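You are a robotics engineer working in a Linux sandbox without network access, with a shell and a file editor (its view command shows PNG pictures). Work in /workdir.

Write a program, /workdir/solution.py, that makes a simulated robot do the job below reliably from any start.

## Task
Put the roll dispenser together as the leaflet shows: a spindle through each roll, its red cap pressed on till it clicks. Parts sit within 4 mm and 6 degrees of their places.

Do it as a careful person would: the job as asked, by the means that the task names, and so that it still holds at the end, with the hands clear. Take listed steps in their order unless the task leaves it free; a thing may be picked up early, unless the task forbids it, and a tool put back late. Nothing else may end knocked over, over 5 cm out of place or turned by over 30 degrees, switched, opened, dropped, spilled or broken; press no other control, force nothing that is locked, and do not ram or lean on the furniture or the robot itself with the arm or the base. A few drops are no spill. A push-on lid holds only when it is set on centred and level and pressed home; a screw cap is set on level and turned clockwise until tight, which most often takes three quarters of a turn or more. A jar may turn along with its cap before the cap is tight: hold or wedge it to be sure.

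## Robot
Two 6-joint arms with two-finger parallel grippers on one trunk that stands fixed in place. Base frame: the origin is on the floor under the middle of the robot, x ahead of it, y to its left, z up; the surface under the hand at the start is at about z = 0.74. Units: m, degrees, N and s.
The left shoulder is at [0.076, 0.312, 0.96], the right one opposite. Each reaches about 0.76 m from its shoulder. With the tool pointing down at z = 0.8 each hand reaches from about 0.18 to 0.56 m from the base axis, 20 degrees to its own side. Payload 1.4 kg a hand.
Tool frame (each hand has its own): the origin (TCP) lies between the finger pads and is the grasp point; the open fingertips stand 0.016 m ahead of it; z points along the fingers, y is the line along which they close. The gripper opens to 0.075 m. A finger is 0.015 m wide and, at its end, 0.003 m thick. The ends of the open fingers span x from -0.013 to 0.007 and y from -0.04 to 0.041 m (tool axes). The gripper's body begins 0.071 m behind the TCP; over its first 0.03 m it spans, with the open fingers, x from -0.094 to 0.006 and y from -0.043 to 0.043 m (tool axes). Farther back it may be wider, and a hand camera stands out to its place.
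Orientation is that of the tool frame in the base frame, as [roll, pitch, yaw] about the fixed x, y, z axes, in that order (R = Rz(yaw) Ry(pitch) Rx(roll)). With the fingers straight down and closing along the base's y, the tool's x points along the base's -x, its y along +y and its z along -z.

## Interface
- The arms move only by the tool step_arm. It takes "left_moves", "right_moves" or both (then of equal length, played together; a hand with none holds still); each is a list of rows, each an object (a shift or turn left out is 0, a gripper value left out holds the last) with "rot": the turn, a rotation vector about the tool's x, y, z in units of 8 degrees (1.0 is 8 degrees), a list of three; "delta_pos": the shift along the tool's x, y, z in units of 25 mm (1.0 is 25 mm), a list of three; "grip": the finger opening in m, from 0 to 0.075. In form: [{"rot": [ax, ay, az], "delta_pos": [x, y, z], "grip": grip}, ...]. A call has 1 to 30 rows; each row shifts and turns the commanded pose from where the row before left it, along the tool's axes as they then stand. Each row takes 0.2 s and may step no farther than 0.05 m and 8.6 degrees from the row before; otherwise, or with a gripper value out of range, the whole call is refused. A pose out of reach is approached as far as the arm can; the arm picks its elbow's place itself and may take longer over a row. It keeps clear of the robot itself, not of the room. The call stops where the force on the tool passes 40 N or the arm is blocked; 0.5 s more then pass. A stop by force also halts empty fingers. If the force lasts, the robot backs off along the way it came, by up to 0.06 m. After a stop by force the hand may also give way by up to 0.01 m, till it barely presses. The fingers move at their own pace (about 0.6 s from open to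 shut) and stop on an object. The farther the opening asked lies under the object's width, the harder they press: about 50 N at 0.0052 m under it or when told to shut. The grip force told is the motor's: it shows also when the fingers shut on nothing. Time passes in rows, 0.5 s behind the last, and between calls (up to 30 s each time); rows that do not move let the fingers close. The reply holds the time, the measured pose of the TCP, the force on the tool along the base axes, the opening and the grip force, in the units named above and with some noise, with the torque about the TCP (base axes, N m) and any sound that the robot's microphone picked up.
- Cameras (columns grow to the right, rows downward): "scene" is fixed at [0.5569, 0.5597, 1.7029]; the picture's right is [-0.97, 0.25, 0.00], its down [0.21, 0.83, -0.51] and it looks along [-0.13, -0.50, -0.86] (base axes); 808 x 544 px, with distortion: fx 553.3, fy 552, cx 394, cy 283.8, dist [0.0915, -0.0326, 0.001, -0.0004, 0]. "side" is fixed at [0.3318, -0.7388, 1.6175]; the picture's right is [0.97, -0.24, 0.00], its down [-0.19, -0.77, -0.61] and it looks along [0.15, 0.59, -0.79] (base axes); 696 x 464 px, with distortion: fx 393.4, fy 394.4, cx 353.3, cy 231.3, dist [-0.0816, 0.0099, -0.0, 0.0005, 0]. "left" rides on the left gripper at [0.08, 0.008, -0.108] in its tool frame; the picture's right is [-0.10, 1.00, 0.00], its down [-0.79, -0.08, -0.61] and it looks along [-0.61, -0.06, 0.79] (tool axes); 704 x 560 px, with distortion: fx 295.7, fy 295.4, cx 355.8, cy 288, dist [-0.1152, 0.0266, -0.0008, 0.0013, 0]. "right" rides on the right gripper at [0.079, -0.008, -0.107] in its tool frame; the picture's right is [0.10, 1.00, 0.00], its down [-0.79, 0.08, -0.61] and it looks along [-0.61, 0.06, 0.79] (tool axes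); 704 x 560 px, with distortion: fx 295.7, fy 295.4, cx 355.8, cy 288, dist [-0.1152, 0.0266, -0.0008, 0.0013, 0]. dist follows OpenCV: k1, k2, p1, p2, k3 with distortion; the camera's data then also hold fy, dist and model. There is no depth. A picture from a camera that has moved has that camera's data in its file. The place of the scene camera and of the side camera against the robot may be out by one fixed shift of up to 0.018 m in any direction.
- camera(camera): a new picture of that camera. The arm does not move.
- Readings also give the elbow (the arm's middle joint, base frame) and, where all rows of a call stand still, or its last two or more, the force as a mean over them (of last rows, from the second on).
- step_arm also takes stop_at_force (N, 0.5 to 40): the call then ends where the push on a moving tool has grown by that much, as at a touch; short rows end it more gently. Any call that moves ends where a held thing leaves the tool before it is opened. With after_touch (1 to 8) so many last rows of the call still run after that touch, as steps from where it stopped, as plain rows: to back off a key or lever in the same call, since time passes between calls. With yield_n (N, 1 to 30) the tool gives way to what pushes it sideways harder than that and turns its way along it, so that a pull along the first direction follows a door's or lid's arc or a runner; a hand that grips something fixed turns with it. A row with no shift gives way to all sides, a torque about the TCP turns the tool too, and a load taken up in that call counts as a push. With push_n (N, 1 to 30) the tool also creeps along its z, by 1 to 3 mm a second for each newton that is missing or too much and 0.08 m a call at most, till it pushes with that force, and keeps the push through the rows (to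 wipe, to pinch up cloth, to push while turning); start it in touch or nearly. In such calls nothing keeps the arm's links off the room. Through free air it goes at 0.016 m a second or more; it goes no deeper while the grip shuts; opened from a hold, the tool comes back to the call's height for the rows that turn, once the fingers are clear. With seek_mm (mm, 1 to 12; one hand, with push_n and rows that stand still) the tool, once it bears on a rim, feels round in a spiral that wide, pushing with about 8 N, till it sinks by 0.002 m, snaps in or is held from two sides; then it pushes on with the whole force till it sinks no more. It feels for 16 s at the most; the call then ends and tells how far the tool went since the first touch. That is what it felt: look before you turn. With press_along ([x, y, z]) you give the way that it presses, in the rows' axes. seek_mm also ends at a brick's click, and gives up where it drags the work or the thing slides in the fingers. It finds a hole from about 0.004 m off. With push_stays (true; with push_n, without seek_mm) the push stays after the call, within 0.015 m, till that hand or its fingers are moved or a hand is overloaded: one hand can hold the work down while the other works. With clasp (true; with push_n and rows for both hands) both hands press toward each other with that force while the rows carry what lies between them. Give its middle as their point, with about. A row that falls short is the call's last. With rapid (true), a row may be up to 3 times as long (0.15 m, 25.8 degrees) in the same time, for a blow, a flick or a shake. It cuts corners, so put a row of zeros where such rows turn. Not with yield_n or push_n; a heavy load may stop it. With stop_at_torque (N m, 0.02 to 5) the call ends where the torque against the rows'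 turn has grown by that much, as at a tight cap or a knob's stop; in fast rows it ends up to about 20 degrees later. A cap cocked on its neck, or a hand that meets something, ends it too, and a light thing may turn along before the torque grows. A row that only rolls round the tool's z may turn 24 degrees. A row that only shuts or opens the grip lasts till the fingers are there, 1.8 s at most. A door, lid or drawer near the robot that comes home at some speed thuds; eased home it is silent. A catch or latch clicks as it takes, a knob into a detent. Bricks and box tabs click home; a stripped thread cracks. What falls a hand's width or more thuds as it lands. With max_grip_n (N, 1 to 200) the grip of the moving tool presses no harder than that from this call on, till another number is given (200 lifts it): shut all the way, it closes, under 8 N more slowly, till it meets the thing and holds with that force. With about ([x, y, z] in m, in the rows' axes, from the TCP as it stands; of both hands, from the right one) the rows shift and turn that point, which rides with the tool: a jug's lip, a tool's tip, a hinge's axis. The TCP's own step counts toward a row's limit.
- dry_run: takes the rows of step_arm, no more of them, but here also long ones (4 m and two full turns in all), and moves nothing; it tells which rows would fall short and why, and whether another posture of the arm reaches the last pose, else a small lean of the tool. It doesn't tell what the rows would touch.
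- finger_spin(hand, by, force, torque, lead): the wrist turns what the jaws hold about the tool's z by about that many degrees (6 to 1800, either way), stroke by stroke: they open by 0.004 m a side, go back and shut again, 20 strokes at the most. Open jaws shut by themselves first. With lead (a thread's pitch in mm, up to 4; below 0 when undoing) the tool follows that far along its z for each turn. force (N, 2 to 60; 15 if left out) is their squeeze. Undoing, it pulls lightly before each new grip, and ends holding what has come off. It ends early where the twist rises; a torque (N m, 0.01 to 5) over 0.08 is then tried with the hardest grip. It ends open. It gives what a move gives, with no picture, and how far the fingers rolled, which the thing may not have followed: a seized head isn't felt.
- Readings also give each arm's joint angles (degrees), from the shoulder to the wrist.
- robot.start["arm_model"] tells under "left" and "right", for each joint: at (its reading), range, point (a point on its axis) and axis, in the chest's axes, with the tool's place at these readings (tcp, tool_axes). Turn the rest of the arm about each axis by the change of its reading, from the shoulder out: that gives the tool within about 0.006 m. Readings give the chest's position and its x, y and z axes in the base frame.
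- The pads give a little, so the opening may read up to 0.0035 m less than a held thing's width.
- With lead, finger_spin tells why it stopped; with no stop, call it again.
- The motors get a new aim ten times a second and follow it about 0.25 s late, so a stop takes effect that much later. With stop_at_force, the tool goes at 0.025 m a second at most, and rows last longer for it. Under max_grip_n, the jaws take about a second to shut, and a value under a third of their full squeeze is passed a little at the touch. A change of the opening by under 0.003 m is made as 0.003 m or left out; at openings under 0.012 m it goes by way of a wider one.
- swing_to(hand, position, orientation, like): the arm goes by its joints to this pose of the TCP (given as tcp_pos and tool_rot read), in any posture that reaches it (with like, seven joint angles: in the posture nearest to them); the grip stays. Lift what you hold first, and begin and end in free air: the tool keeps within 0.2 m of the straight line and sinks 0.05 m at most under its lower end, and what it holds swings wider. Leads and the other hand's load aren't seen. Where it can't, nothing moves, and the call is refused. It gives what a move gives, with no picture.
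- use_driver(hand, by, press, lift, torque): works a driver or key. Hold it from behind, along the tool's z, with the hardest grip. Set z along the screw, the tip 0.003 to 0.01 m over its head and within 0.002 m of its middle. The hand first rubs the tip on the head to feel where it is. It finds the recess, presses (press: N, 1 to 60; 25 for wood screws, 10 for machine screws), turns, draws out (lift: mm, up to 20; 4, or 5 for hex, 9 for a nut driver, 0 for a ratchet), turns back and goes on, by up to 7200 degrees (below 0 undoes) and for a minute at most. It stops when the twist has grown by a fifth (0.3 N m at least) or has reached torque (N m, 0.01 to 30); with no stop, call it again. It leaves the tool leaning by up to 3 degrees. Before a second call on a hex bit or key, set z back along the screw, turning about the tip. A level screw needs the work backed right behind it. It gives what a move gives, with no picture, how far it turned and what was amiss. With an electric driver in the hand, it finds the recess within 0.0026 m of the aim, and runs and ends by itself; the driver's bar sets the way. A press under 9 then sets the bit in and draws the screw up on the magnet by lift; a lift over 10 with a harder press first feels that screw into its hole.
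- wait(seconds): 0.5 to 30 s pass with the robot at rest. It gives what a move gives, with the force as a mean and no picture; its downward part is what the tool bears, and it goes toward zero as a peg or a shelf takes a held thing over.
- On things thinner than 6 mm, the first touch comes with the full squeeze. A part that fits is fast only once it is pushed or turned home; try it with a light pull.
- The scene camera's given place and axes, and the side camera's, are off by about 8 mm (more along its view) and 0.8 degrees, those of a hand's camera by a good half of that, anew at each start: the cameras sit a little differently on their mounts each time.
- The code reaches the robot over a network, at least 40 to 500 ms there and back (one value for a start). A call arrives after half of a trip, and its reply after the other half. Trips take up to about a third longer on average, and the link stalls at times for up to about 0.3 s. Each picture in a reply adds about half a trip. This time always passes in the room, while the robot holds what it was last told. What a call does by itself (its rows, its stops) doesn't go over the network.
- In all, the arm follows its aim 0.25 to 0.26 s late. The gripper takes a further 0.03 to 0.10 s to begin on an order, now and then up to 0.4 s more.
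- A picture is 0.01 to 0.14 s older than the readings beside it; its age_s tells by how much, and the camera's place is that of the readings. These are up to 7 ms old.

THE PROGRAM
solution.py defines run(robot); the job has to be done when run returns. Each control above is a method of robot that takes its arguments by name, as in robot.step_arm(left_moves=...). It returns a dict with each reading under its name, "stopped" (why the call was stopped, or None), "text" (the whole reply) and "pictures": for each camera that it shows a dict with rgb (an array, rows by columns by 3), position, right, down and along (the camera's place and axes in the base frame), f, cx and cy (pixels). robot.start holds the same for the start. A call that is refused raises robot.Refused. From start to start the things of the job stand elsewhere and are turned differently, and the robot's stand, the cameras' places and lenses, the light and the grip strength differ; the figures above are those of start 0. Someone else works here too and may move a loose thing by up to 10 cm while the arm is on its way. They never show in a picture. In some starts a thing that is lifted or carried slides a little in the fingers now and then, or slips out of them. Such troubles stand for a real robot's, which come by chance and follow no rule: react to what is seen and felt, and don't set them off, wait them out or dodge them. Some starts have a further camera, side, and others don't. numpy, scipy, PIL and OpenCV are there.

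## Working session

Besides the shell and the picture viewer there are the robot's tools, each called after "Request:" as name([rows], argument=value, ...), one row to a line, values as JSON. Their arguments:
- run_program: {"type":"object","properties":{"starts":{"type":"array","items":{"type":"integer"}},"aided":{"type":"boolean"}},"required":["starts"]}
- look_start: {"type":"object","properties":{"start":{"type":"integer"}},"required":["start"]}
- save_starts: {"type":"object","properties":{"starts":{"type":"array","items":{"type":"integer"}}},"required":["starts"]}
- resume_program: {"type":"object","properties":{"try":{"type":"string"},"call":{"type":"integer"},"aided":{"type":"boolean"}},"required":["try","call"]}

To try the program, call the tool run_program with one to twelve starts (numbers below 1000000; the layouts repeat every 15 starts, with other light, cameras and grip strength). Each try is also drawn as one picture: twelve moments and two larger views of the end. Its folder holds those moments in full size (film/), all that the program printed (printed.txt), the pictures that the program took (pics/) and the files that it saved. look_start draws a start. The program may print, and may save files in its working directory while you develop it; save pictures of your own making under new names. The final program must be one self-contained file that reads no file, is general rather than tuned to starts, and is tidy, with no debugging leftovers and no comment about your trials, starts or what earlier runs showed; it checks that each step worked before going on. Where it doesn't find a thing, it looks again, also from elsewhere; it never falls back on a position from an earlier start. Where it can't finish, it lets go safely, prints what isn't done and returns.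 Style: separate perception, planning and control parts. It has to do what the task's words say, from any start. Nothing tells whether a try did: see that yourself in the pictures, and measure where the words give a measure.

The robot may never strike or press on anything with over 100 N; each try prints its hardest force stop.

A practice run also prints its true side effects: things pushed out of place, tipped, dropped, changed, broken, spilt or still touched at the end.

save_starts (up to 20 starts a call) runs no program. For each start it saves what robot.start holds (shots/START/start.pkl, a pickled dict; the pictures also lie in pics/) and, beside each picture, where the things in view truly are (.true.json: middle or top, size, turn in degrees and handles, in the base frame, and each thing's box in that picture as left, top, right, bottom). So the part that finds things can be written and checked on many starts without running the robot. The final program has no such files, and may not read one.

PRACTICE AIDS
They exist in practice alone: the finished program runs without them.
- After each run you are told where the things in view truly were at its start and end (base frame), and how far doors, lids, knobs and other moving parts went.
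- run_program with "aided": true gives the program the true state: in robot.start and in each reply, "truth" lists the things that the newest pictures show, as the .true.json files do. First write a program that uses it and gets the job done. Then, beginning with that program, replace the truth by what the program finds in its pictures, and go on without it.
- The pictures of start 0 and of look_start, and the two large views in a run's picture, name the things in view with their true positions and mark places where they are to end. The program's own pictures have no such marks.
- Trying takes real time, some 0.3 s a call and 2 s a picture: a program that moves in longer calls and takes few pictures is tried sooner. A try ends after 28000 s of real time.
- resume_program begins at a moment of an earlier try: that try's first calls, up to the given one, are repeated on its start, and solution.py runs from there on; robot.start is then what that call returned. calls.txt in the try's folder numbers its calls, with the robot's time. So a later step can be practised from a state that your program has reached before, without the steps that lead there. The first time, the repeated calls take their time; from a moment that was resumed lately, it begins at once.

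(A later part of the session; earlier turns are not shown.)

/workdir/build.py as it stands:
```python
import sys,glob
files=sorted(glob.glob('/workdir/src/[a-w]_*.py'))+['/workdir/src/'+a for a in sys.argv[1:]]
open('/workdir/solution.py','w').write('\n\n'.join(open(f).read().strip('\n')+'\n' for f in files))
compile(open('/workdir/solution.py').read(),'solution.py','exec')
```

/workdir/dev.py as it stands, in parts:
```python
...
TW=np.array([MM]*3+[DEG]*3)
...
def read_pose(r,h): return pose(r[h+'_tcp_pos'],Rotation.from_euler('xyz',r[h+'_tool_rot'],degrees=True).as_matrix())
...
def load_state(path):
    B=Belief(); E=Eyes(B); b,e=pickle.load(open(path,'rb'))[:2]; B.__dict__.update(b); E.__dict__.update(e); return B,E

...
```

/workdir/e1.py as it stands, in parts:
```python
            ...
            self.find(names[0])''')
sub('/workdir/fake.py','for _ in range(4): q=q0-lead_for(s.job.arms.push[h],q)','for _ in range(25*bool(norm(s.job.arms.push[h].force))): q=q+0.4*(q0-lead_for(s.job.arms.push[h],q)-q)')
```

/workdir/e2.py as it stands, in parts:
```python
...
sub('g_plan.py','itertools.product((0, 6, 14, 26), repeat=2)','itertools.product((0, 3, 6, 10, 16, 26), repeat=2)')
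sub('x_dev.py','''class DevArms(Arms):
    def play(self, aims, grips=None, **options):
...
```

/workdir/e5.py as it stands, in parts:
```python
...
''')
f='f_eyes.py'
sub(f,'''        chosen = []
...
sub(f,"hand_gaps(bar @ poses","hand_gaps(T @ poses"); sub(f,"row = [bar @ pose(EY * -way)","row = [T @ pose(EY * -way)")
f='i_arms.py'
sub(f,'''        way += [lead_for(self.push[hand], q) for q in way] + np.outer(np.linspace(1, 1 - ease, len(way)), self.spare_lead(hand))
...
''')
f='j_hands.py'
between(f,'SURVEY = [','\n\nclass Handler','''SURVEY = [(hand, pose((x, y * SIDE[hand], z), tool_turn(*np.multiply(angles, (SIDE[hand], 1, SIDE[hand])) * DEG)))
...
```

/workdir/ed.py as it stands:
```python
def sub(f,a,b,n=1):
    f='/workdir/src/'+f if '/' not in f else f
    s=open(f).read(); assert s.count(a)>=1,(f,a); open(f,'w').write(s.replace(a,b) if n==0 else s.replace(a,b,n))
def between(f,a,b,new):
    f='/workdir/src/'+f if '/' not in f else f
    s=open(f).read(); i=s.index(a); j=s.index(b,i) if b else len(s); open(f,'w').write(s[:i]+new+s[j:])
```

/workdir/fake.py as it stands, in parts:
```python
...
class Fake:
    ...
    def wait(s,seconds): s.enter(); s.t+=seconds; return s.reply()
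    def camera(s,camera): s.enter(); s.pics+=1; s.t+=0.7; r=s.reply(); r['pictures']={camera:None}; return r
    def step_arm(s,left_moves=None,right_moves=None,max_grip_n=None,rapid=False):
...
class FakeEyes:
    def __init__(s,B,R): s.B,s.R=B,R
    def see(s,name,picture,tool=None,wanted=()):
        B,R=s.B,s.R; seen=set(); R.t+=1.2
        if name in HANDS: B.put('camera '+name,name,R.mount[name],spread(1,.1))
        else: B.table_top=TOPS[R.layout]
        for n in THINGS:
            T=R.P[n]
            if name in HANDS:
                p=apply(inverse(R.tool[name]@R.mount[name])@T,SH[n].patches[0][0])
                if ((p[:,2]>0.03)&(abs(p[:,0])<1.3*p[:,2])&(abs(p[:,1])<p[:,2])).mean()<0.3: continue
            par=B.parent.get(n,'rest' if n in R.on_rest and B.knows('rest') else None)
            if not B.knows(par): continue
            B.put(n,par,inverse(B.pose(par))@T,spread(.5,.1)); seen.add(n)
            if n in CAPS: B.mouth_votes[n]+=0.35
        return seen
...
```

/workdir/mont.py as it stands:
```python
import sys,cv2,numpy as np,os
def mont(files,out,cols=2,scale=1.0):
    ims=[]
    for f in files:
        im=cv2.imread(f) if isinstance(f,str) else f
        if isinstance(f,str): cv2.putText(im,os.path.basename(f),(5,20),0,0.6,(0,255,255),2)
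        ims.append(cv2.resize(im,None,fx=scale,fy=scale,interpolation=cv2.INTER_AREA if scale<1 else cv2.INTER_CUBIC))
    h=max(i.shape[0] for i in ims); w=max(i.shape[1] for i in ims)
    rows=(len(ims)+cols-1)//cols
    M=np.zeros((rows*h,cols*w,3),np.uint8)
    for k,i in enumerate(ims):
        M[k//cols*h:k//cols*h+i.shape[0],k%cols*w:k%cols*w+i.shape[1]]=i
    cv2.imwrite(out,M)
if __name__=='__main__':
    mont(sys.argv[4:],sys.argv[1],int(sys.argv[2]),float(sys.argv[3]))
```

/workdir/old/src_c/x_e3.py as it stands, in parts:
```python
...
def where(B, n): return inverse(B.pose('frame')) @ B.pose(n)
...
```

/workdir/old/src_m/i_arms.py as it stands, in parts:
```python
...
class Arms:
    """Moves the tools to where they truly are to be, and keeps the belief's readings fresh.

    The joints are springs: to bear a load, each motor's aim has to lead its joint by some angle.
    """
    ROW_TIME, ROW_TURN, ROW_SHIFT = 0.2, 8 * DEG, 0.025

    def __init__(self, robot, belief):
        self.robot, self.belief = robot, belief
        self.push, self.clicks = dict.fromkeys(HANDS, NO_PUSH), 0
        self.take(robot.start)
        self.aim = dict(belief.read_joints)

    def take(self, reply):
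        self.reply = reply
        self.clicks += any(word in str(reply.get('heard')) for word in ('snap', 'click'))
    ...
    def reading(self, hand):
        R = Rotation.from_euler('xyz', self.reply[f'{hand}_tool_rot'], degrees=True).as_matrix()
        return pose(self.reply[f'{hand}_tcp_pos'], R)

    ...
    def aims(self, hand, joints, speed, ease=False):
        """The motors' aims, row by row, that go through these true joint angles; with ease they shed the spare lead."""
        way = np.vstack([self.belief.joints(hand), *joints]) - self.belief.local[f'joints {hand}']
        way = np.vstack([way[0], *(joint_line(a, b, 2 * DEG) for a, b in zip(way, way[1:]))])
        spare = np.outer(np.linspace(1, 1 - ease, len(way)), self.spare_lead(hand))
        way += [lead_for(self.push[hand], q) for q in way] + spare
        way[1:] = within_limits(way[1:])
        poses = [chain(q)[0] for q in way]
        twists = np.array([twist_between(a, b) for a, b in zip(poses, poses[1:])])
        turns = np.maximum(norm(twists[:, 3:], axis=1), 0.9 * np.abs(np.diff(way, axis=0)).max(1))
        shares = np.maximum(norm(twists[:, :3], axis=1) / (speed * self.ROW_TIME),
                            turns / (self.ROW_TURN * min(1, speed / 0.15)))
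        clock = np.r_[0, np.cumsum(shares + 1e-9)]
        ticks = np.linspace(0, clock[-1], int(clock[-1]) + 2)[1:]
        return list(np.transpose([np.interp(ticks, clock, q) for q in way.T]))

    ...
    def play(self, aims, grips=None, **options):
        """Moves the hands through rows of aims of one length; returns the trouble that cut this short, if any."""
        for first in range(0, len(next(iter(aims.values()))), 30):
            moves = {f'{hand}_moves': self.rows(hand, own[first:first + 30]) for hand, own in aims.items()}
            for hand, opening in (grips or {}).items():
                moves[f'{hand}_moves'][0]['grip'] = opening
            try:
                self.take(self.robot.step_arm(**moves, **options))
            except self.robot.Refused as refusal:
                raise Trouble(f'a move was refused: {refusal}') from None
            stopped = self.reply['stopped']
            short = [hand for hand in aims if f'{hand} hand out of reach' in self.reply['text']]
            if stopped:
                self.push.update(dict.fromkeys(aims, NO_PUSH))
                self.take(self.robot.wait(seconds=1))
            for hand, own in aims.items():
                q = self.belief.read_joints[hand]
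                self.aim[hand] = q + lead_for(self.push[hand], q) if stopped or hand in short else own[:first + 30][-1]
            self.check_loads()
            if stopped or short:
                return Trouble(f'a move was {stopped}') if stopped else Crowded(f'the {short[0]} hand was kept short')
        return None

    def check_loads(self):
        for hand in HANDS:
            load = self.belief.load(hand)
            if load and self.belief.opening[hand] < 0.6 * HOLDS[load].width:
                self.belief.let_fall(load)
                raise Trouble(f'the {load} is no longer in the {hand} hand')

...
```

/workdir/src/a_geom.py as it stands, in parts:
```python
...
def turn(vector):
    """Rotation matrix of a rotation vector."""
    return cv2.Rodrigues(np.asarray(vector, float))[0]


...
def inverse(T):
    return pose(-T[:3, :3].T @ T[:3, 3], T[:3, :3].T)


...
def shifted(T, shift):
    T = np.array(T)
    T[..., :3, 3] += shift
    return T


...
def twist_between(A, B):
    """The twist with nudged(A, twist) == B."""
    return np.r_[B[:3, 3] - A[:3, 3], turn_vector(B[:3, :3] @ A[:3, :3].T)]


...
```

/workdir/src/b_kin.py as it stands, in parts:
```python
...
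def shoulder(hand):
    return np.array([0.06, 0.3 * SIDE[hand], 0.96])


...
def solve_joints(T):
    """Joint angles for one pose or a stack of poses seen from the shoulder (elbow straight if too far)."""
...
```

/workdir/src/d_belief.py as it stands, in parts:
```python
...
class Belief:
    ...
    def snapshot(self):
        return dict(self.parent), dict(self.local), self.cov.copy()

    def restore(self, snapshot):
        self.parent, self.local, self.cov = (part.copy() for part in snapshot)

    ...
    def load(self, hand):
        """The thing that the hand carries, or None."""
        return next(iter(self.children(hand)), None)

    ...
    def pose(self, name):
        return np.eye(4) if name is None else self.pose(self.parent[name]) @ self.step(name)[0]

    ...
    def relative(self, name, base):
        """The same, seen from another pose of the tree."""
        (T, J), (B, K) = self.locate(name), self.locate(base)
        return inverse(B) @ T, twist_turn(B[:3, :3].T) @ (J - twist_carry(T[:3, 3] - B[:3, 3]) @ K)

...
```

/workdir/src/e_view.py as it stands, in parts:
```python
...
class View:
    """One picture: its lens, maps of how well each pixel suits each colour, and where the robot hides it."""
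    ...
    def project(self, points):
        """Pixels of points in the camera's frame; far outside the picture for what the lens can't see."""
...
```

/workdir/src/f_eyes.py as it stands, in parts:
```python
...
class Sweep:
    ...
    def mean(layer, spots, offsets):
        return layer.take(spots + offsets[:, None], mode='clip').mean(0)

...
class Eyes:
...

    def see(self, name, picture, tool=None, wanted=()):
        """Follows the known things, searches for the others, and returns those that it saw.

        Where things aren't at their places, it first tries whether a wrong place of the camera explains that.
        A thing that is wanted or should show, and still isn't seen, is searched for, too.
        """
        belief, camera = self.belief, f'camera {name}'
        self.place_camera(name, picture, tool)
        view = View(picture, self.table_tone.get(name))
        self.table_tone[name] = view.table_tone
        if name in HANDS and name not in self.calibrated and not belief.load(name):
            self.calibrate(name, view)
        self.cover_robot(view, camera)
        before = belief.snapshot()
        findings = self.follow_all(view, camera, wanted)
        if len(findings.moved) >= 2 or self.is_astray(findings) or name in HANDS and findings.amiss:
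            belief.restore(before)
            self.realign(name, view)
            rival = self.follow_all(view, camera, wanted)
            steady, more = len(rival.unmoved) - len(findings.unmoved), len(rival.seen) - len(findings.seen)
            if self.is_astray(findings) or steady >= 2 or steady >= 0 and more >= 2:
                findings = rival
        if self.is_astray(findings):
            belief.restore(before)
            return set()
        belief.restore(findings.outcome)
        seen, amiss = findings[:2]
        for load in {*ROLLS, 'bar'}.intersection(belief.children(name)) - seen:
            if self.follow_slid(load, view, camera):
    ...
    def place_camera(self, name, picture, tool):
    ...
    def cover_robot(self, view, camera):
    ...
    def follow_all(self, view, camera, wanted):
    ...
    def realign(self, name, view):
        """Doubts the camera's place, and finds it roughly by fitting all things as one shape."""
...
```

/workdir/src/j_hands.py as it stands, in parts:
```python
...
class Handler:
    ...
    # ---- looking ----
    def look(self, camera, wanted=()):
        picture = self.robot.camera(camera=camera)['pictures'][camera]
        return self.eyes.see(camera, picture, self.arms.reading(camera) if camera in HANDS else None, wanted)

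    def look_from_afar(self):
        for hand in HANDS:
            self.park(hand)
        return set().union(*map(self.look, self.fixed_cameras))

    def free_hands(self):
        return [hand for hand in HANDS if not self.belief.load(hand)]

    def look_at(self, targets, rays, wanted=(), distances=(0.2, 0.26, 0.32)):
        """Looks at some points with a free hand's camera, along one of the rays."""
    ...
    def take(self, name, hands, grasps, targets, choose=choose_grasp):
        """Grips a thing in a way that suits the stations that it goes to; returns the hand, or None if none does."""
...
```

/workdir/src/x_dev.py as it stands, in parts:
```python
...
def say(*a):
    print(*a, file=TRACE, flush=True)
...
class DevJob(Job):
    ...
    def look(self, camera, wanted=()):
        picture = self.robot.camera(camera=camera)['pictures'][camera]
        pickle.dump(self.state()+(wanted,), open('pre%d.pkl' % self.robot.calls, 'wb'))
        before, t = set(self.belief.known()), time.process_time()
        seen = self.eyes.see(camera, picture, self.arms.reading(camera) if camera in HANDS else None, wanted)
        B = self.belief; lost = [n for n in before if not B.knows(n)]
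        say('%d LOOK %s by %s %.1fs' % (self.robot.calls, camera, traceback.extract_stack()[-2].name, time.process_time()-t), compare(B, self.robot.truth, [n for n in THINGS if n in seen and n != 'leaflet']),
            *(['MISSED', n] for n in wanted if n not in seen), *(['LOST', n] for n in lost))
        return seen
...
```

```bash
cd /workdir; cat > t72.py <<'E'
from dev import *
import re
out=[]
for run in sys.argv[2:]:
    d=glob.glob(f'runs/{run}*')[0]; f=open(d+'/log.pkl','rb'); k=-1; last={}; hist=[]
    while 1:
        try: name,kw,r=pickle.load(f); k+=1
        except Exception: break
        if name=='camera' and kw['camera'] in HANDS and k>22 and os.path.exists(f'{d}/pre{k}.pkl'):
            h=kw['camera']; pn,pkw,pr=hist[-1]
            if pn=='step_arm' and h+'_moves' in pkw and len(pkw[h+'_moves'])>=3:
                T=shifted(read_pose(pr,h),-shoulder(h)); qs=[solve_joints(T)]
                for m in pkw[h+'_moves'][::-1][:5]:
                    T=T@inverse(pose(np.array(m['delta_pos'])*0.025,turn(np.array(m['rot'])*8*DEG))); qs.append(solve_joints(T))
                B,E=load_state(f'{d}/pre{k}.pkl'); p=r['pictures'][h]; E.place_camera(h,p,None); T0=B.pose(h); s=B.snapshot()
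                view=View(p,E.table_tone[h]); E.cover_robot(view,'camera '+h); F=E.follow_all(view,'camera '+h,())
                tw=twist_between(T0,B.pose(h))/TW
                out.append((run,k,h,qs[0]/DEG,(qs[0]-qs[-1])/DEG,tw,len(F.seen),len(F.amiss),len(F.moved)))
        hist=[(name,kw,r)]
pickle.dump(out,open(sys.argv[1],'wb'))
E
export OMP_NUM_THREADS=1 OPENBLAS_NUM_THREADS=1; (timeout 570 python3 t72.py a0.pkl 020_start77 020_start81 020_start85 019_start72 018_start73 018_start67 & timeout 570 python3 t72.py a1.pkl 020_start87 020_start89 019_start86 019_start75 018_start64 018_start69; wait)
cat > t73.py <<'E'
from dev import *
O=pickle.load(open('a0.pkl','rb'))+pickle.load(open('a1.pkl','rb')); print(len(O))
rot=np.array([norm(o[5][3:]) for o in O]); tr=np.array([norm(o[5][:3]) for o in O]); D=np.array([o[4] for o in O]); Q=np.array([o[3] for o in O])
print('rot',np.percentile(rot,[50,90,99,100]),'tr',np.percentile(tr,[50,90,99,100]))
for j in range(6): print(j,[(lo,int(m.sum()),round(rot[m].mean(),2) if m.any() else None,round(np.mean([o[7]+o[8] for o,x in zip(O,m) if x]),1) if m.any() else None) for lo,hi in((0,10),(10,20),(20,30),(30,60)) for m in [(abs(D[:,j])>=lo)&(abs(D[:,j])<hi)]])
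for i in np.argsort(-rot)[:8]: print(O[i][:3],Q[i].round(),D[i].round(),O[i][5].round(1),O[i][6:])
print('fast pitch')
for i in np.argsort(-np.maximum(abs(D[:,2]),abs(D[:,3])))[:14]: print(O[i][:3],Q[i].round(),D[i].round(),O[i][5].round(1),O[i][6:])
E
python3 t73.py
```

```text
559
rot [0.15 0.31 0.52 0.8 ] tr [1.16 2.35 4.04 5.08]
0 [(0, 350, np.float64(0.16), np.float64(0.1)), (10, 152, np.float64(0.19), np.float64(0.1)), (20, 52, np.float64(0.18), np.float64(0.2)), (30, 5, np.float64(0.24), np.float64(0.0))]
1 [(0, 339, np.float64(0.16), np.float64(0.1)), (10, 160, np.float64(0.19), np.float64(0.1)), (20, 54, np.float64(0.19), np.float64(0.1)), (30, 6, np.float64(0.22), np.float64(0.3))]
2 [(0, 360, np.float64(0.16), np.float64(0.1)), (10, 95, np.float64(0.21), np.float64(0.1)), (20, 63, np.float64(0.18), np.float64(0.0)), (30, 41, np.float64(0.15), np.float64(0.1))]
3 [(0, 319, np.float64(0.18), np.float64(0.1)), (10, 203, np.float64(0.14), np.float64(0.1)), (20, 23, np.float64(0.21), np.float64(0.0)), (30, 14, np.float64(0.21), np.float64(0.1))]
4 [(0, 456, np.float64(0.16), np.float64(0.1)), (10, 59, np.float64(0.24), np.float64(0.1)), (20, 30, np.float64(0.14), np.float64(0.0)), (30, 14, np.float64(0.19), np.float64(0.0))]
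5 [(0, 259, np.float64(0.14), np.float64(0.1)), (10, 88, np.float64(0.17), np.float64(0.0)), (20, 105, np.float64(0.2), np.float64(0.1)), (30, 107, np.float64(0.21), np.float64(0.1))]
('019_start86', 104, 'left') [-56.  58.  54.  42. -22. -37.] [-16.  -2.   8. -11.   3.  14.] [-2.4  0.3 -3.5  0.7 -0.2 -0.3] (7, 0, 0)
('020_start81', 222, 'right') [ -7.  44.  83.  72.  33. 109.] [ 7. 17. -9. -2. 13. 32.] [ 2.8 -0.3 -0.3  0.2 -0.6 -0.1] (6, 0, 0)
('020_start81', 111, 'right') [-11.  53.  72.  67.  26. -67.] [  7.  23. -15.  -5.  11. -43.] [-2.1 -2.  -1.2  0.1 -0.6  0.1] (4, 0, 0)
('020_start89', 78, 'left') [-56.  60.  44.  58.  -8. -10.] [ -8.   5.  -2.  -0.  -3. -19.] [ 4.5  1.4 -1.9  0.4 -0.4  0.2] (8, 0, 0)
('020_start89', 29, 'right') [-48.  48.  75.  60.  -2. -15.] [-17.  10. -15.   4.  -0. -22.] [-1.8 -0.3 -3.2  0.5  0.  -0. ] (5, 0, 0)
('020_start81', 272, 'left') [ 43.  47.  79.  20. -33. -68.] [ 16.  11. -11. -10.  -8.  -4.] [-1.4 -0.5 -1.5 -0.5  0.1  0.1] (2, 0, 0)
('019_start72', 37, 'left') [-21.  63.  41.  71.  -8. -50.] [ -4.  17. -25.   7.  -4. -29.] [ 1.6  0.1 -0.2  0.1 -0.5 -0. ] (3, 1, 0)
('020_start81', 176, 'right') [-10.  66.  47.  74.  28. -67.] [  7.  29. -26.  -1.  12. -44.] [-0.4  0.1  0.4  0.2 -0.3  0.3] (4, 0, 0)
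fast pitch
('020_start81', 332, 'left') [39. 63. 44. 65. -1. 80.] [  5.  27. -45.   9.   6.   3.] [ 1.2 -0.8 -0.4 -0.1 -0.1  0. ] (1, 0, 0)
('018_start64', 158, 'left') [ -73.   39.   79.   20.   24. -107.] [-14.   6. -32.  44.  28.  -1.] [ 0.1 -0.1  0.7 -0.  -0.1 -0.1] (10, 0, 0)
('020_start77', 311, 'left') [20. 60. 53. 74. -9. 38.] [  4.  24. -43.  22.  13. -24.] [ 1.5 -1.1 -0.6 -0.  -0.1 -0. ] (3, 0, 0)
('018_start64', 224, 'left') [-70.  45.  76.   8.  27. -88.] [-13.   1. -21.  43.  31.   3.] [-0.3 -0.1 -0.6  0.1  0.1 -0.2] (9, 0, 0)
('018_start67', 265, 'left') [ 37.  53.  72.  73. -17.  43.] [ 12.  25. -42.  28.  11. -30.] [ 1.4  0.9 -0.1  0.1 -0.1  0.2] (2, 0, 0)
('019_start75', 367, 'left') [15. 58. 53. 59. -4. 57.] [  4.  21. -42.  18.  17. -15.] [ 0.4 -2.1 -0.9 -0.1  0.  -0. ] (1, 0, 0)
('020_start85', 453, 'right') [ 24.  19. 121.  31. -11. -55.] [  8. -24.  42. -15.  -3. -14.] [ 0.   0.1  0.1  0.  -0.  -0.1] (2, 0, 0)
('020_start89', 403, 'right') [-42.  14. 126.  31. -15. -49.] [ 13. -28.  42. -34. -16. -12.] [-1.6  1.  -0.4  0.1  0.1 -0.1] (2, 0, 0)
('020_start87', 306, 'left') [ 33.  66.  41.  65. -14.  71.] [ 13.  24. -41.  16.   5. -15.] [-0.3  0.9  0.1 -0.  -0.   0. ] (1, 0, 0)
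('020_start81', 94, 'left') [  8.  58.  52.  76.  -1. -95.] [ 18.  26. -41.  15.   0. -27.] [ 1.8  0.8  1.7  0.1 -0.2  0.1] (5, 0, 0)
('019_start86', 420, 'right') [-49.  32. 112.   4.  31.  37.] [-12. -25.  41.  -8.  21.  20.] [-0.  -0.7 -0.4  0.   0.1 -0.1] (3, 0, 0)
('020_start89', 211, 'right') [-63.  54.  60.  63.  -6. -30.] [ -7.  20. -41.  39.  13.   3.] [ 0.8 -0.7  0.8 -0.1 -0.1  0.1] (2, 0, 0)
('018_start67', 274, 'right') [ 18.  61.  53.  58.  27. -93.] [  0.  22. -41.  12.  -1.  -0.] [ 1.2 -1.1 -0.2 -0.   0.1 -0.1] (8, 0, 0)
('018_start67', 429, 'left') [ 26.  38.  98.  21. -32. -50.] [  9. -18.  40. -37. -19.  -4.] [-0.2  0.6 -1.   0.2 -0.   0.1] (5, 0, 1)
```

```bash
cd /workdir; cat > solution.py <<'E'
import pickle,time
def run(robot):
    f=open('/workdir/runs/021_start80/log.pkl','rb'); L=[pickle.load(f) for _ in range(16)]; out=[]
    def burst():
        for k in range(2):
            out.append(robot.camera(camera='left')['pictures']['left'])
        robot.wait(seconds=3); out.append(robot.camera(camera='left')['pictures']['left'])
    for k in range(1,15):
        n,kw,r=L[k]
        if k==14: kw={'left_moves':[{'rot':[x/3 for x in m['rot']],'delta_pos':[x/3 for x in m['delta_pos']]} for m in kw['left_moves'] for _ in range(3)]}
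        if n=='step_arm': robot.step_arm(**kw)
        if k in (12,14): burst()
    pickle.dump(out,open('burst.pkl','wb'))
E
```

```text
(no output)
```

Request:
resume_program(try="020_start80", call=258, aided=true)

```text
start 80: the program ran to its end; ended at 523 s after 20 calls; force stops 0; side effects: dp cap is still touched; picture: runs/023_start80/film.png
truly, at the start (base frame, m): dispenser frame middle [0.359, -0.227, 0.769], turned 93.0 degrees; baking paper refill middle [0.553, -0.114, 0.762], turned -92.0 degrees; cling film refill middle [0.62, -0.061, 0.762], turned -91.0 degrees; food bag refill middle [0.466, 0.202, 0.762], turned -178.0 degrees; spindle middle [0.351, -0.517, 0.761], turned -24.0 degrees; spindle middle [0.406, -0.541, 0.761], turned -24.0 degrees; spindle middle [0.461, -0.566, 0.761], turned -24.0 degrees; guide bar middle [0.542, -0.806, 0.751], turned 177.0 degrees; end cap middle [0.345, 0.057, 0.754], turned -23.0 degrees; end cap middle [0.445, 0.137, 0.754], turned 17.0 degrees; end cap middle [0.571, 0.088, 0.754], turned -6.0 degrees; red label screen middle [0.457, 0.475, 0.746], turned -85.0 degrees; yellow label screen middle [0.542, 0.497, 0.746], turned -93.0 degrees; spindle rest middle [0.41, -0.531, 0.752], turned -114.0 degrees
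truly, at the end (base frame, m): dispenser frame middle [0.325, -0.125, 0.769], turned -103.0 degrees; baking paper refill middle [0.283, -0.115, 0.776], turned 77.0 degrees; cling film refill middle [0.341, -0.127, 0.776], turned 77.0 degrees; food bag refill middle [0.4, -0.14, 0.776], turned 77.0 degrees; spindle middle [0.398, -0.146, 0.776], turned -13.0 degrees; spindle middle [0.34, -0.133, 0.776], turned -13.0 degrees; spindle middle [0.281, -0.119, 0.776], turned -13.0 degrees; guide bar middle [0.542, -0.806, 0.751], turned 177.0 degrees; end cap middle [0.428, -0.018, 0.776], turned -13.0 degrees; end cap middle [0.369, -0.005, 0.776], turned -13.0 degrees; end cap middle [0.566, 0.093, 0.806], turned 33.0 degrees; spindle rest middle [0.41, -0.531, 0.752], turned -114.0 degrees; red label screen middle [0.457, 0.475, 0.746], turned -85.0 degrees; yellow label screen middle [0.542, 0.497, 0.746], turned -93.0 degrees
```

```bash
cd /workdir; cat > t71.py <<'E'
from dev import *
B,E=load_state('runs/021_start80/pre39.pkl')
for p in pickle.load(open('runs/023_start80/burst.pkl','rb')):
    view=View(p); red=(view.colours[RED]>0.5).astype(np.uint8); n,lab,st,ce=cv2.connectedComponentsWithStats(red); E.place_camera('left',p,None)
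    print(p['age_s'],(B.read_joints['left']/DEG).round(),[c.round(1) for c,a in zip(ce[1:],st[1:]) if a[4]>250],'pred',[view.project(B.relative(c,'camera left')[0][:3,3]).round() for c in CAPS[1:]])
E
python3 t71.py
```

```text
0.021 [-15.  75.  26.  70. -38. -84.] [array([358.1, 259.2]), array([222.1, 286.7]), array([160.7, 297. ])] pred [array([160., 298.]), array([222., 288.])]
0.025 [-15.  75.  26.  70. -38. -84.] [array([357.8, 259. ]), array([229.8, 290. ]), array([167.8, 298.9])] pred [array([161., 298.]), array([223., 289.])]
0.04 [-15.  75.  26.  70. -38. -84.] [array([358., 259.]), array([230. , 289.7]), array([167.8, 298.7])] pred [array([161., 298.]), array([223., 289.])]
0.03 [-17.  53.  73.  26. -25. -40.] [array([358. , 259.1]), array([ 93.3, 256.9])] pred [array([-45., 244.]), array([ 95., 258.])]
0.024 [-17.  53.  73.  26. -25. -40.] [array([357.9, 259.1]), array([ 93.1, 256.8])] pred [array([-45., 243.]), array([ 95., 257.])]
0.049 [-17.  53.  73.  26. -25. -40.] [array([358., 259.]), array([ 92.4, 255.9])] pred [array([-46., 243.]), array([ 95., 257.])]
```

```bash
cd /workdir; python3 - <<'E'
from ed import *
sub('i_arms.py','''        turns = np.maximum(norm(twists[:, 3:], axis=1), 0.9 * np.abs(np.diff(way, axis=0)).max(1))
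        shares = np.maximum(norm(twists[:, :3], axis=1) / (speed * self.ROW_TIME),
                            turns / (self.ROW_TURN * min(1, speed / 0.15)))
''','''        turns = np.maximum(norm(twists[:, 3:], axis=1), 0.9 * np.abs(np.diff(way, axis=0)).max(1))
        paces = np.minimum(speed / 0.15, np.where(way[1:, 2] < self.STRETCHED, 0.33, 1))
        shares = np.maximum(norm(twists[:, :3], axis=1) / (speed * self.ROW_TIME), turns / (self.ROW_TURN * paces))
''')
sub('i_arms.py','''    The joints are springs: to bear a load, each motor's aim has to lead its joint by some angle.
    """
    ROW_TIME, ROW_TURN, ROW_SHIFT = 0.2, 8 * DEG, 0.025
''','''    The joints are springs: to bear a load, each motor's aim has to lead its joint by some angle.
    A stretched arm follows its readings less well, so it moves slowly.
    """
    ROW_TIME, ROW_TURN, ROW_SHIFT, STRETCHED = 0.2, 8 * DEG, 0.025, ELBOW_KINK + 30 * DEG
''')
sub('i_arms.py','''                self.take(self.robot.wait(seconds=1))
''','''                self.rest(1)
''')
sub('i_arms.py','''    def check_loads(self):''','''    def rest(self, seconds):
        self.take(self.robot.wait(seconds=seconds))

    def check_loads(self):''')
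between('j_hands.py','    def look(self, camera, wanted=()):','    def look_from_afar','''    def look(self, camera, wanted=()):
        """Returns the things seen. A hand may still be coming to rest, so its picture is retaken if it doesn't fit."""
        seen = self.glance(camera, wanted, camera in HANDS)
        if seen is None:
            self.arms.rest(2)
            seen = self.glance(camera, wanted, False)
        return seen

    def glance(self, camera, wanted, choosy):
        picture = self.robot.camera(camera=camera)['pictures'][camera]
        return self.eyes.see(camera, picture, self.arms.reading(camera) if camera in HANDS else None, wanted, choosy)

''')
sub('f_eyes.py','def see(self, name, picture, tool=None, wanted=()):','def see(self, name, picture, tool=None, wanted=(), choosy=False):')
sub('f_eyes.py','''        Where things aren't at their places, it first tries whether a wrong place of the camera explains that.
        A thing that is wanted''','''        Where things aren't at their places, it returns None if it is choosy, and otherwise tries whether a wrong
        place of the camera explains that. A thing that is wanted''')
sub('f_eyes.py','''            belief.restore(before)
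            self.realign(name, view)
''','''            belief.restore(before)
            if choosy:
                return None
            self.realign(name, view)
''')
sub('x_dev.py','def look(self, camera, wanted=()):','def glance(self, camera, wanted, choosy):')
sub('x_dev.py','''else None, wanted)
''','''else None, wanted, choosy)
        if seen is None: say('%d RETAKE %s %.1fs' % (self.robot.calls, camera, time.process_time()-t)); return None
''')
sub('x_dev.py','traceback.extract_stack()[-2].name, time','traceback.extract_stack()[-3].name, time')
sub('/workdir/fake.py','def see(s,name,picture,tool=None,wanted=()):','def see(s,name,picture,tool=None,wanted=(),choosy=False):')
E
sed -n '/def see/,/"""$/p' src/f_eyes.py | head -8; awk 'length>120{print FILENAME": "FNR}' src/[a-l]*.py
```

```text
    def see(self, name, picture, tool=None, wanted=(), choosy=False):
        """Follows the known things, searches for the others, and returns those that it saw.

        Where things aren't at their places, it returns None if it is choosy, and otherwise tries whether a wrong
        place of the camera explains that. A thing that is wanted or should show, and still isn't seen, is searched for, too.
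        """
src/f_eyes.py: 137
```

```bash
cd /workdir; python3 - <<'E'
from ed import *
sub('f_eyes.py','''        Where things aren't at their places, it returns None if it is choosy, and otherwise tries whether a wrong
        place of the camera explains that. A thing that is wanted or should show, and still isn't seen, is searched for, too.
''','''        Where things aren't at their places, it returns None if it is choosy, and otherwise tries whether a
        wrong place of the camera explains that. A thing that is wanted or should show, and still isn't seen,
        is searched for, too.
''')
E
python3 build.py x_dev.py; grep -n "^RESUME" solution.py; (python3 fake.py 0 5.1 8.1 > f0.txt 2>&1 & python3 fake.py 0 3.1 14.1 > f1.txt 2>&1; wait); cat f0.txt f1.txt | cut -c1-200; rm -rf old/src_m; cp -r src old/src_m
```

```text
3083:RESUME, MOST_TROUBLES = None, 9
The dispenser is put together.
== 5: t 544 calls 263 pics 51 compute 31 (worst 18.7) real~25 min frame [ 380. -140.] -108 takes 15 
The dispenser is put together.
== 8: t 602 calls 298 pics 59 compute 29 (worst 11.0) real~28 min frame [425. 340.] -108 takes 18 {('fit_cap', 'left', 'spindle 2'): -1.0}
The dispenser is put together.
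== 3: t 571 calls 281 pics 56 compute 26 (worst 9.0) real~27 min frame [335. 140.] -96 takes 16 {('fit_bar', 'bar', 'frame'): -0.9}
The dispenser is put together.
== 14: t 583 calls 283 pics 54 compute 30 (worst 10.9) real~27 min frame [ 500. -100.] -96 takes 16 {('fit_bar', 'bar', 'frame'): -0.7}
```

Request:
run_program(starts=[95,90,91,92,93,94], aided=true)

```text
start 95: the program ran to its end; ended at 815 s after 462 calls; force stops 4, the hardest at 51 N; side effects: none; picture: runs/024_start95/film.png
truly, at the start (base frame, m): dispenser frame middle [0.359, -0.227, 0.769], turned 93.0 degrees; baking paper refill middle [0.553, -0.114, 0.762], turned -92.0 degrees; cling film refill middle [0.62, -0.061, 0.762], turned -91.0 degrees; food bag refill middle [0.466, 0.202, 0.762], turned -178.0 degrees; spindle middle [0.351, -0.517, 0.761], turned -24.0 degrees; spindle middle [0.406, -0.541, 0.761], turned -24.0 degrees; spindle middle [0.461, -0.566, 0.761], turned -24.0 degrees; guide bar middle [0.542, -0.806, 0.751], turned 177.0 degrees; end cap middle [0.345, 0.057, 0.754], turned -23.0 degrees; end cap middle [0.445, 0.137, 0.754], turned 17.0 degrees; end cap middle [0.571, 0.088, 0.754], turned -6.0 degrees; red label screen middle [0.457, 0.475, 0.746], turned -85.0 degrees; yellow label screen middle [0.542, 0.497, 0.746], turned -93.0 degrees; spindle rest middle [0.41, -0.531, 0.752], turned -114.0 degrees
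truly, at the end (base frame, m): dispenser frame middle [0.354, -0.181, 0.769], turned -70.0 degrees; baking paper refill middle [0.313, -0.197, 0.776], turned -70.0 degrees; cling film refill middle [0.37, -0.175, 0.776], turned 110.0 degrees; food bag refill middle [0.427, -0.157, 0.776], turned 110.0 degrees; spindle middle [0.315, -0.2, 0.776], turned 20.0 degrees; spindle middle [0.371, -0.179, 0.776], turned -160.0 degrees; spindle middle [0.427, -0.159, 0.776], turned -160.0 degrees; guide bar middle [0.269, -0.21, 0.765], turned -70.0 degrees; end cap middle [0.327, -0.056, 0.776], turned 20.0 degrees; end cap middle [0.27, -0.077, 0.776], turned 20.0 degrees; end cap middle [0.383, -0.036, 0.776], turned 20.0 degrees; red label screen middle [0.457, 0.475, 0.746], turned -85.0 degrees; spindle rest middle [0.41, -0.531, 0.752], turned -114.0 degrees; yellow label screen middle [0.542, 0.497, 0.746], turned -93.0 degrees
truly, parts that move: sample box inner wall turns from 90 (shut) to 0 (open) degrees: -0 at the start, -0 to -0 on the way, -0 at the end
The dispenser is put together.

start 90: the program ran to its end; ended at 595 s after 355 calls; force stops 0; side effects: none; picture: runs/024_start90/film.png
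truly, at the start (base frame, m): dispenser frame middle [0.329, 0.037, 0.769], turned -177.0 degrees; baking paper refill middle [0.369, 0.314, 0.762], turned -93.0 degrees; cling film refill middle [0.723, 0.286, 0.762], turned 14.0 degrees; food bag refill middle [0.569, -0.042, 0.762], turned 27.0 degrees; spindle middle [0.414, -0.312, 0.761], turned 3.0 degrees; spindle middle [0.474, -0.309, 0.761], turned 3.0 degrees; spindle middle [0.534, -0.306, 0.761], turned 3.0 degrees; guide bar middle [0.509, -0.533, 0.751], turned 171.0 degrees; end cap middle [0.521, 0.275, 0.754], turned 19.0 degrees; end cap middle [0.437, 0.347, 0.754], turned -22.0 degrees; end cap middle [0.567, 0.385, 0.754], turned -16.0 degrees; spindle rest middle [0.473, -0.298, 0.752], turned -87.0 degrees; foil sample middle [0.298, -0.799, 0.751], turned -2.0 degrees; red label screen middle [0.457, 0.775, 0.746], turned -85.0 degrees
truly, at the end (base frame, m): dispenser frame middle [0.398, 0.026, 0.769], turned -84.0 degrees; baking paper refill middle [0.354, 0.023, 0.776], turned 96.0 degrees; cling film refill middle [0.414, 0.029, 0.776], turned -84.0 degrees; food bag refill middle [0.473, 0.035, 0.776], turned -85.0 degrees; spindle middle [0.414, 0.023, 0.776], turned 6.0 degrees; spindle middle [0.474, 0.029, 0.776], turned 6.0 degrees; spindle middle [0.354, 0.018, 0.776], turned 5.0 degrees; guide bar middle [0.309, 0.018, 0.765], turned -85.0 degrees; end cap middle [0.401, 0.153, 0.776], turned 6.0 degrees; end cap middle [0.342, 0.148, 0.776], turned 6.0 degrees; end cap middle [0.461, 0.159, 0.776], turned 6.0 degrees; spindle rest middle [0.474, -0.298, 0.752], turned -87.0 degrees; foil sample middle [0.298, -0.799, 0.751], turned -2.0 degrees
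truly, parts that move: sample box inner wall turns from 90 (shut) to 0 (open) degrees: -0 at the start, -0 to -0 on the way, -0 at the end; sample box wall top turns from 90 (shut) to 0 (open) degrees: -0 at the start, -0 to -0 on the way, -0 at the end
The dispenser is put together.

start 91: the program ran to its end; ended at 662 s after 394 calls; force stops 1, the hardest at 40 N; side effects: none; picture: runs/024_start91/film.png
truly, at the start (base frame, m): dispenser frame middle [0.512, 0.25, 0.769], turned -85.0 degrees; baking paper refill middle [0.25, 0.682, 0.762], turned -90.0 degrees; cling film refill middle [0.271, 0.342, 0.762], turned 72.0 degrees; food bag refill middle [0.561, 0.514, 0.762], turned -73.0 degrees; spindle middle [0.299, -0.072, 0.761], turned 32.0 degrees; spindle middle [0.35, -0.04, 0.761], turned 32.0 degrees; spindle middle [0.401, -0.008, 0.761], turned 32.0 degrees; guide bar middle [0.511, -0.253, 0.751], turned -14.0 degrees; end cap middle [0.378, 0.642, 0.754], turned 11.0 degrees; end cap middle [0.5, 0.701, 0.754], turned -4.0 degrees; end cap middle [0.444, 0.674, 0.754], turned -19.0 degrees; spindle rest middle [0.344, -0.031, 0.752], turned -58.0 degrees
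truly, at the end (base frame, m): dispenser frame middle [0.453, 0.306, 0.769], turned -109.0 degrees; baking paper refill middle [0.412, 0.322, 0.776], turned -109.0 degrees; cling film refill middle [0.469, 0.303, 0.776], turned -109.0 degrees; food bag refill middle [0.526, 0.282, 0.776], turned 71.0 degrees; spindle middle [0.524, 0.278, 0.776], turned 161.0 degrees; spindle middle [0.41, 0.316, 0.776], turned 161.0 degrees; spindle middle [0.468, 0.297, 0.776], turned -19.0 degrees; guide bar middle [0.37, 0.335, 0.765], turned 71.0 degrees; end cap middle [0.453, 0.44, 0.776], turned -19.0 degrees; end cap middle [0.51, 0.421, 0.776], turned -19.0 degrees; end cap middle [0.566, 0.402, 0.776], turned 161.0 degrees; foil sample middle [0.248, -0.549, 0.751], turned -2.0 degrees; paper sample middle [0.423, -0.554, 0.751], turned 3.0 degrees; sample box inner wall middle [0.338, -0.669, 0.741], turned to -0.0 degrees (shut 90.0, open 0.0); sample box wall top middle [0.338, -0.7, 0.741], turned to -0.0 degrees (shut 90.0, open 0.0); sample box front wall middle [0.338, -0.731, 0.741], turned to -0.0 degrees (shut 90.0, open 0.0)
truly, parts that move: sample box inner wall turns from 90 (shut) to 0 (open) degrees: -0 at the start, -0 to -0 on the way, -0 at the end; sample box front wall turns from 90 (shut) to 0 (open) degrees: -0 at the start, -0 to -0 on the way, -0 at the end; sample box left front ear turns from 90 (shut) to 0 (open) degrees: -0 at the start, -0 to -0 on the way, -0 at the end; sample box wall top turns from 90 (shut) to 0 (open) degrees: -0 at the start, -0 to -0 on the way, -0 at the end
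The dispenser is put together.

start 92: the program ran to its end; ended at 801 s after 401 calls; force stops 0; side effects: none; picture: runs/024_start92/film.png
truly, at the start (base frame, m): dispenser frame middle [0.553, -0.029, 0.769], turned -92.0 degrees; baking paper refill middle [0.525, 0.208, 0.762], turned -81.0 degrees; cling film refill middle [0.623, 0.236, 0.762], turned -83.0 degrees; food bag refill middle [0.371, 0.251, 0.762], turned -165.0 degrees; spindle middle [0.435, -0.303, 0.761], turned -9.0 degrees; spindle middle [0.494, -0.312, 0.761], turned -9.0 degrees; spindle middle [0.554, -0.322, 0.761], turned -9.0 degrees; guide bar middle [0.625, -0.56, 0.751], turned -145.0 degrees; end cap middle [0.426, 0.34, 0.754], turned -4.0 degrees; end cap middle [0.352, 0.467, 0.754], turned 13.0 degrees; end cap middle [0.479, 0.381, 0.754], turned -37.0 degrees; spindle rest middle [0.496, -0.301, 0.752], turned -99.0 degrees; red label screen middle [0.457, 0.775, 0.746], turned -85.0 degrees
truly, at the end (base frame, m): dispenser frame middle [0.356, 0.04, 0.769], turned -85.0 degrees; baking paper refill middle [0.312, 0.036, 0.776], turned 95.0 degrees; cling film refill middle [0.373, 0.043, 0.776], turned 95.0 degrees; food bag refill middle [0.432, 0.049, 0.776], turned 95.0 degrees; spindle middle [0.372, 0.038, 0.776], turned 5.0 degrees; spindle middle [0.312, 0.032, 0.776], turned 6.0 degrees; spindle middle [0.432, 0.043, 0.776], turned 5.0 degrees; guide bar middle [0.267, 0.031, 0.765], turned -85.0 degrees; end cap middle [0.3, 0.163, 0.776], turned 6.0 degrees; end cap middle [0.421, 0.174, 0.776], turned 5.0 degrees; end cap middle [0.361, 0.168, 0.776], turned 5.0 degrees; spindle rest middle [0.495, -0.301, 0.752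], turned -98.0 degrees; foil sample middle [0.298, -0.799, 0.751], turned -2.0 degrees
truly, parts that move: sample box inner wall turns from 90 (shut) to 0 (open) degrees: -0 at the start, -0 to -0 on the way, -0 at the end; sample box left front ear turns from 90 (shut) to 0 (open) degrees: -0 at the start, -0 to -0 on the way, -0 at the end
Setback Trouble('the green roll is no longer in the left hand') call 39
Setback Trouble('the white roll is no longer in the left hand') call 73
The dispenser is put together.

start 93: the program ran to its end; ended at 642 s after 385 calls; force stops 1, the hardest at 44 N; side effects: none; picture: runs/024_start93/film.png
truly, at the start (base frame, m): dispenser frame middle [0.506, 0.087, 0.769], turned -82.0 degrees; baking paper refill middle [0.491, 0.339, 0.762], turned -90.0 degrees; cling film refill middle [0.724, 0.385, 0.762], turned 4.0 degrees; food bag refill middle [0.351, 0.334, 0.762], turned 161.0 degrees; spindle middle [0.437, -0.209, 0.761], turned 2.0 degrees; spindle middle [0.497, -0.207, 0.761], turned 2.0 degrees; spindle middle [0.557, -0.205, 0.761], turned 2.0 degrees; guide bar middle [0.723, -0.259, 0.751], turned -79.0 degrees; end cap middle [0.44, 0.494, 0.754], turned -30.0 degrees; end cap middle [0.472, 0.552, 0.754], turned 35.0 degrees; end cap middle [0.603, 0.529, 0.754], turned -7.0 degrees; spindle rest middle [0.496, -0.196, 0.752], turned -88.0 degrees; foil sample middle [0.298, -0.699, 0.751], turned -2.0 degrees; paper sample middle [0.473, -0.704, 0.751], turned 3.0 degrees
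truly, at the end (base frame, m): dispenser frame middle [0.355, 0.129, 0.769], turned -83.0 degrees; baking paper refill middle [0.31, 0.125, 0.776], turned 97.0 degrees; cling film refill middle [0.371, 0.132, 0.776], turned -84.0 degrees; food bag refill middle [0.431, 0.138, 0.776], turned 96.0 degrees; spindle middle [0.371, 0.126, 0.776], turned -173.0 degrees; spindle middle [0.431, 0.133, 0.776], turned 7.0 degrees; spindle middle [0.312, 0.119, 0.776], turned 7.0 degrees; guide bar middle [0.267, 0.119, 0.765], turned 97.0 degrees; end cap middle [0.356, 0.256, 0.776], turned 7.0 degrees; end cap middle [0.415, 0.263, 0.776], turned 7.0 degrees; end cap middle [0.296, 0.249, 0.776], turned -173.0 degrees; foil sample middle [0.298, -0.699, 0.751], turned -2.0 degrees; spindle rest middle [0.497, -0.196, 0.752], turned -88.0 degrees; paper sample middle [0.473, -0.704, 0.751], turned 3.0 degrees
The dispenser is put together.

start 94: the program ran to its end; ended at 705 s after 353 calls; force stops 0; side effects: none; picture: runs/024_start94/film.png
truly, at the start (base frame, m): dispenser frame middle [0.493, -0.258, 0.769], turned -93.0 degrees; baking paper refill middle [0.507, -0.023, 0.762], turned -89.0 degrees; cling film refill middle [0.711, 0.067, 0.762], turned -25.0 degrees; food bag refill middle [0.256, -0.202, 0.762], turned -96.0 degrees; spindle middle [0.441, -0.524, 0.761], turned -4.0 degrees; spindle middle [0.501, -0.528, 0.761], turned -4.0 degrees; spindle middle [0.561, -0.532, 0.761], turned -4.0 degrees; guide bar middle [0.291, -0.575, 0.751], turned -58.0 degrees; end cap middle [0.324, 0.133, 0.754], turned 26.0 degrees; end cap middle [0.359, 0.228, 0.754], turned 25.0 degrees; end cap middle [0.458, 0.16, 0.754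], turned 2.0 degrees; red label screen middle [0.407, 0.525, 0.746], turned -85.0 degrees; yellow label screen middle [0.492, 0.547, 0.746], turned -93.0 degrees; spindle rest middle [0.501, -0.517, 0.752], turned -94.0 degrees
truly, at the end (base frame, m): dispenser frame middle [0.346, -0.234, 0.769], turned -113.0 degrees; baking paper refill middle [0.306, -0.219, 0.776], turned -113.0 degrees; cling film refill middle [0.361, -0.24, 0.776], turned -113.0 degrees; food bag refill middle [0.417, -0.264, 0.776], turned -113.0 degrees; spindle middle [0.415, -0.267, 0.776], turned -23.0 degrees; spindle middle [0.359, -0.244, 0.776], turned -23.0 degrees; spindle middle [0.303, -0.221, 0.776], turned -23.0 degrees; guide bar middle [0.265, -0.199, 0.765], turned 67.0 degrees; end cap middle [0.354, -0.1, 0.776], turned -23.0 degrees; end cap middle [0.466, -0.147, 0.776], turned -23.0 degrees; end cap middle [0.411, -0.124, 0.776], turned -23.0 degrees; red label screen middle [0.407, 0.525, 0.746], turned -85.0 degrees; yellow label screen middle [0.492, 0.547, 0.746], turned -93.0 degrees; spindle rest middle [0.502, -0.517, 0.752], turned -94.0 degrees
The dispenser is put together.
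```

```bash
cd /workdir; cat > chk.py <<'E'
# end deviations from the last truth in aided logs, or from pasted text (stdin)
import sys,re,glob,pickle,numpy as np
def report(tag,things):
    fr=[t for t in things if t[0]=='dispenser frame'][0]; sp=[t for t in things if t[0]=='spindle']; cp=[t for t in things if t[0]=='end cap']
    a=np.radians(fr[2]); 
    if len(sp)==3 and len(cp)==3:
        d=np.mean([t[1] for t in sp],0)-np.mean([t[1] for t in cp],0); b=np.arctan2(d[1],d[0]); a+=np.clip((b-a+np.pi)%(2*np.pi)-np.pi,-.0087,.0087)
    R=np.array([[np.cos(a),np.sin(a),0],[-np.sin(a),np.cos(a),0],[0,0,1]]); out=[]; worst=0
    for n,p,yaw in things:
        q=R@(np.array(p)-fr[1])*1000; cy=min((76,16,-44),key=lambda y:abs(y-q[1]))
        want={'food bag refill':(0,76,7),'cling film refill':(0,16,7),'baking paper refill':(0,-44,7),'spindle':(4,cy,7),'end cap':(-127,cy,7),'guide bar':(0,-89,-4)}.get(n)
        if want is None: continue
        e=q-want; dy=(yaw-fr[2]+45)%90-45; worst=max(worst,np.linalg.norm(e)); out.append('%s %.1f,%.1f%s'%(n.split()[-1 if n in('end cap','guide bar') else 0][:4],e[0],e[1],' z%.0f'%e[2] if abs(e[2])>1.2 else '')+(' yaw%d'%dy if abs(dy)>1.5 else ''))
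    print(tag,'n',len(out),'worst %.1f |'%worst,' | '.join(out))
if len(sys.argv)>1:
    for d in sorted(glob.glob(f'runs/{sys.argv[1]}*')):
        f=open(d+'/log.pkl','rb'); last=[]
        while 1:
            try: e=pickle.load(f)
            except Exception: break
            if e[0]=='camera': last=(last+[e[2]['truth']])[-3:]
        T={(t['name'],tuple(np.round(t['centre'],2))):t for tr in last for t in tr if 'centre' in t}
        report(d[5:],[(t['name'],np.array(t['centre']),t['yaw']) for t in T.values()])
else:
    for l in sys.stdin:
        if 'middle' in l: report(l.split(':')[0],[(m[0].strip(),np.array(eval(m[1])),float(m[2])) for m in re.findall(r'([a-z ]+) middle (\[[^\]]*\]), turned (-?[\d.]+) degrees',l)])
E
python3 chk.py 024; grep -n "stopped\|TROUBLE" runs/024*/trace.txt | cut -c1-230; grep -c RETAKE runs/024*/trace.txt
```

```text
024_start90 n 10 worst 1.8 | baki -1.3,-0.1 | clin -1.4,0.2 | food -1.7,-0.5 | spin 0.5,-0.4 | spin 0.4,-0.1 | spin -0.3,-0.6 | bar -0.7,-0.4 | cap 0.9,-0.7 | cap 0.1,0.1 | cap 0.7,-0.4
runs/024_start92/trace.txt:42:TROUBLE Trouble('the green roll is no longer in the left hand') ['attempt', 'method', 'seat_roll', 'fetch', 'lift', 'line', 'play', 'play', 'check_loads']
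runs/024_start92/trace.txt:79:TROUBLE Trouble('the white roll is no longer in the left hand') ['attempt', 'method', 'seat_roll', 'fetch', 'lift', 'line', 'play', 'play', 'check_loads']
runs/024_start90/trace.txt:2
runs/024_start91/trace.txt:0
runs/024_start92/trace.txt:2
runs/024_start93/trace.txt:2
runs/024_start94/trace.txt:2
runs/024_start95/trace.txt:6Traceback (most recent call last):
  File "/workdir/chk.py", line 23, in <module>
    report(d[5:],[(t['name'],np.array(t['centre']),t['yaw']) for t in T.values()])
                                                   ~^^^^^^^
KeyError: 'yaw'
```

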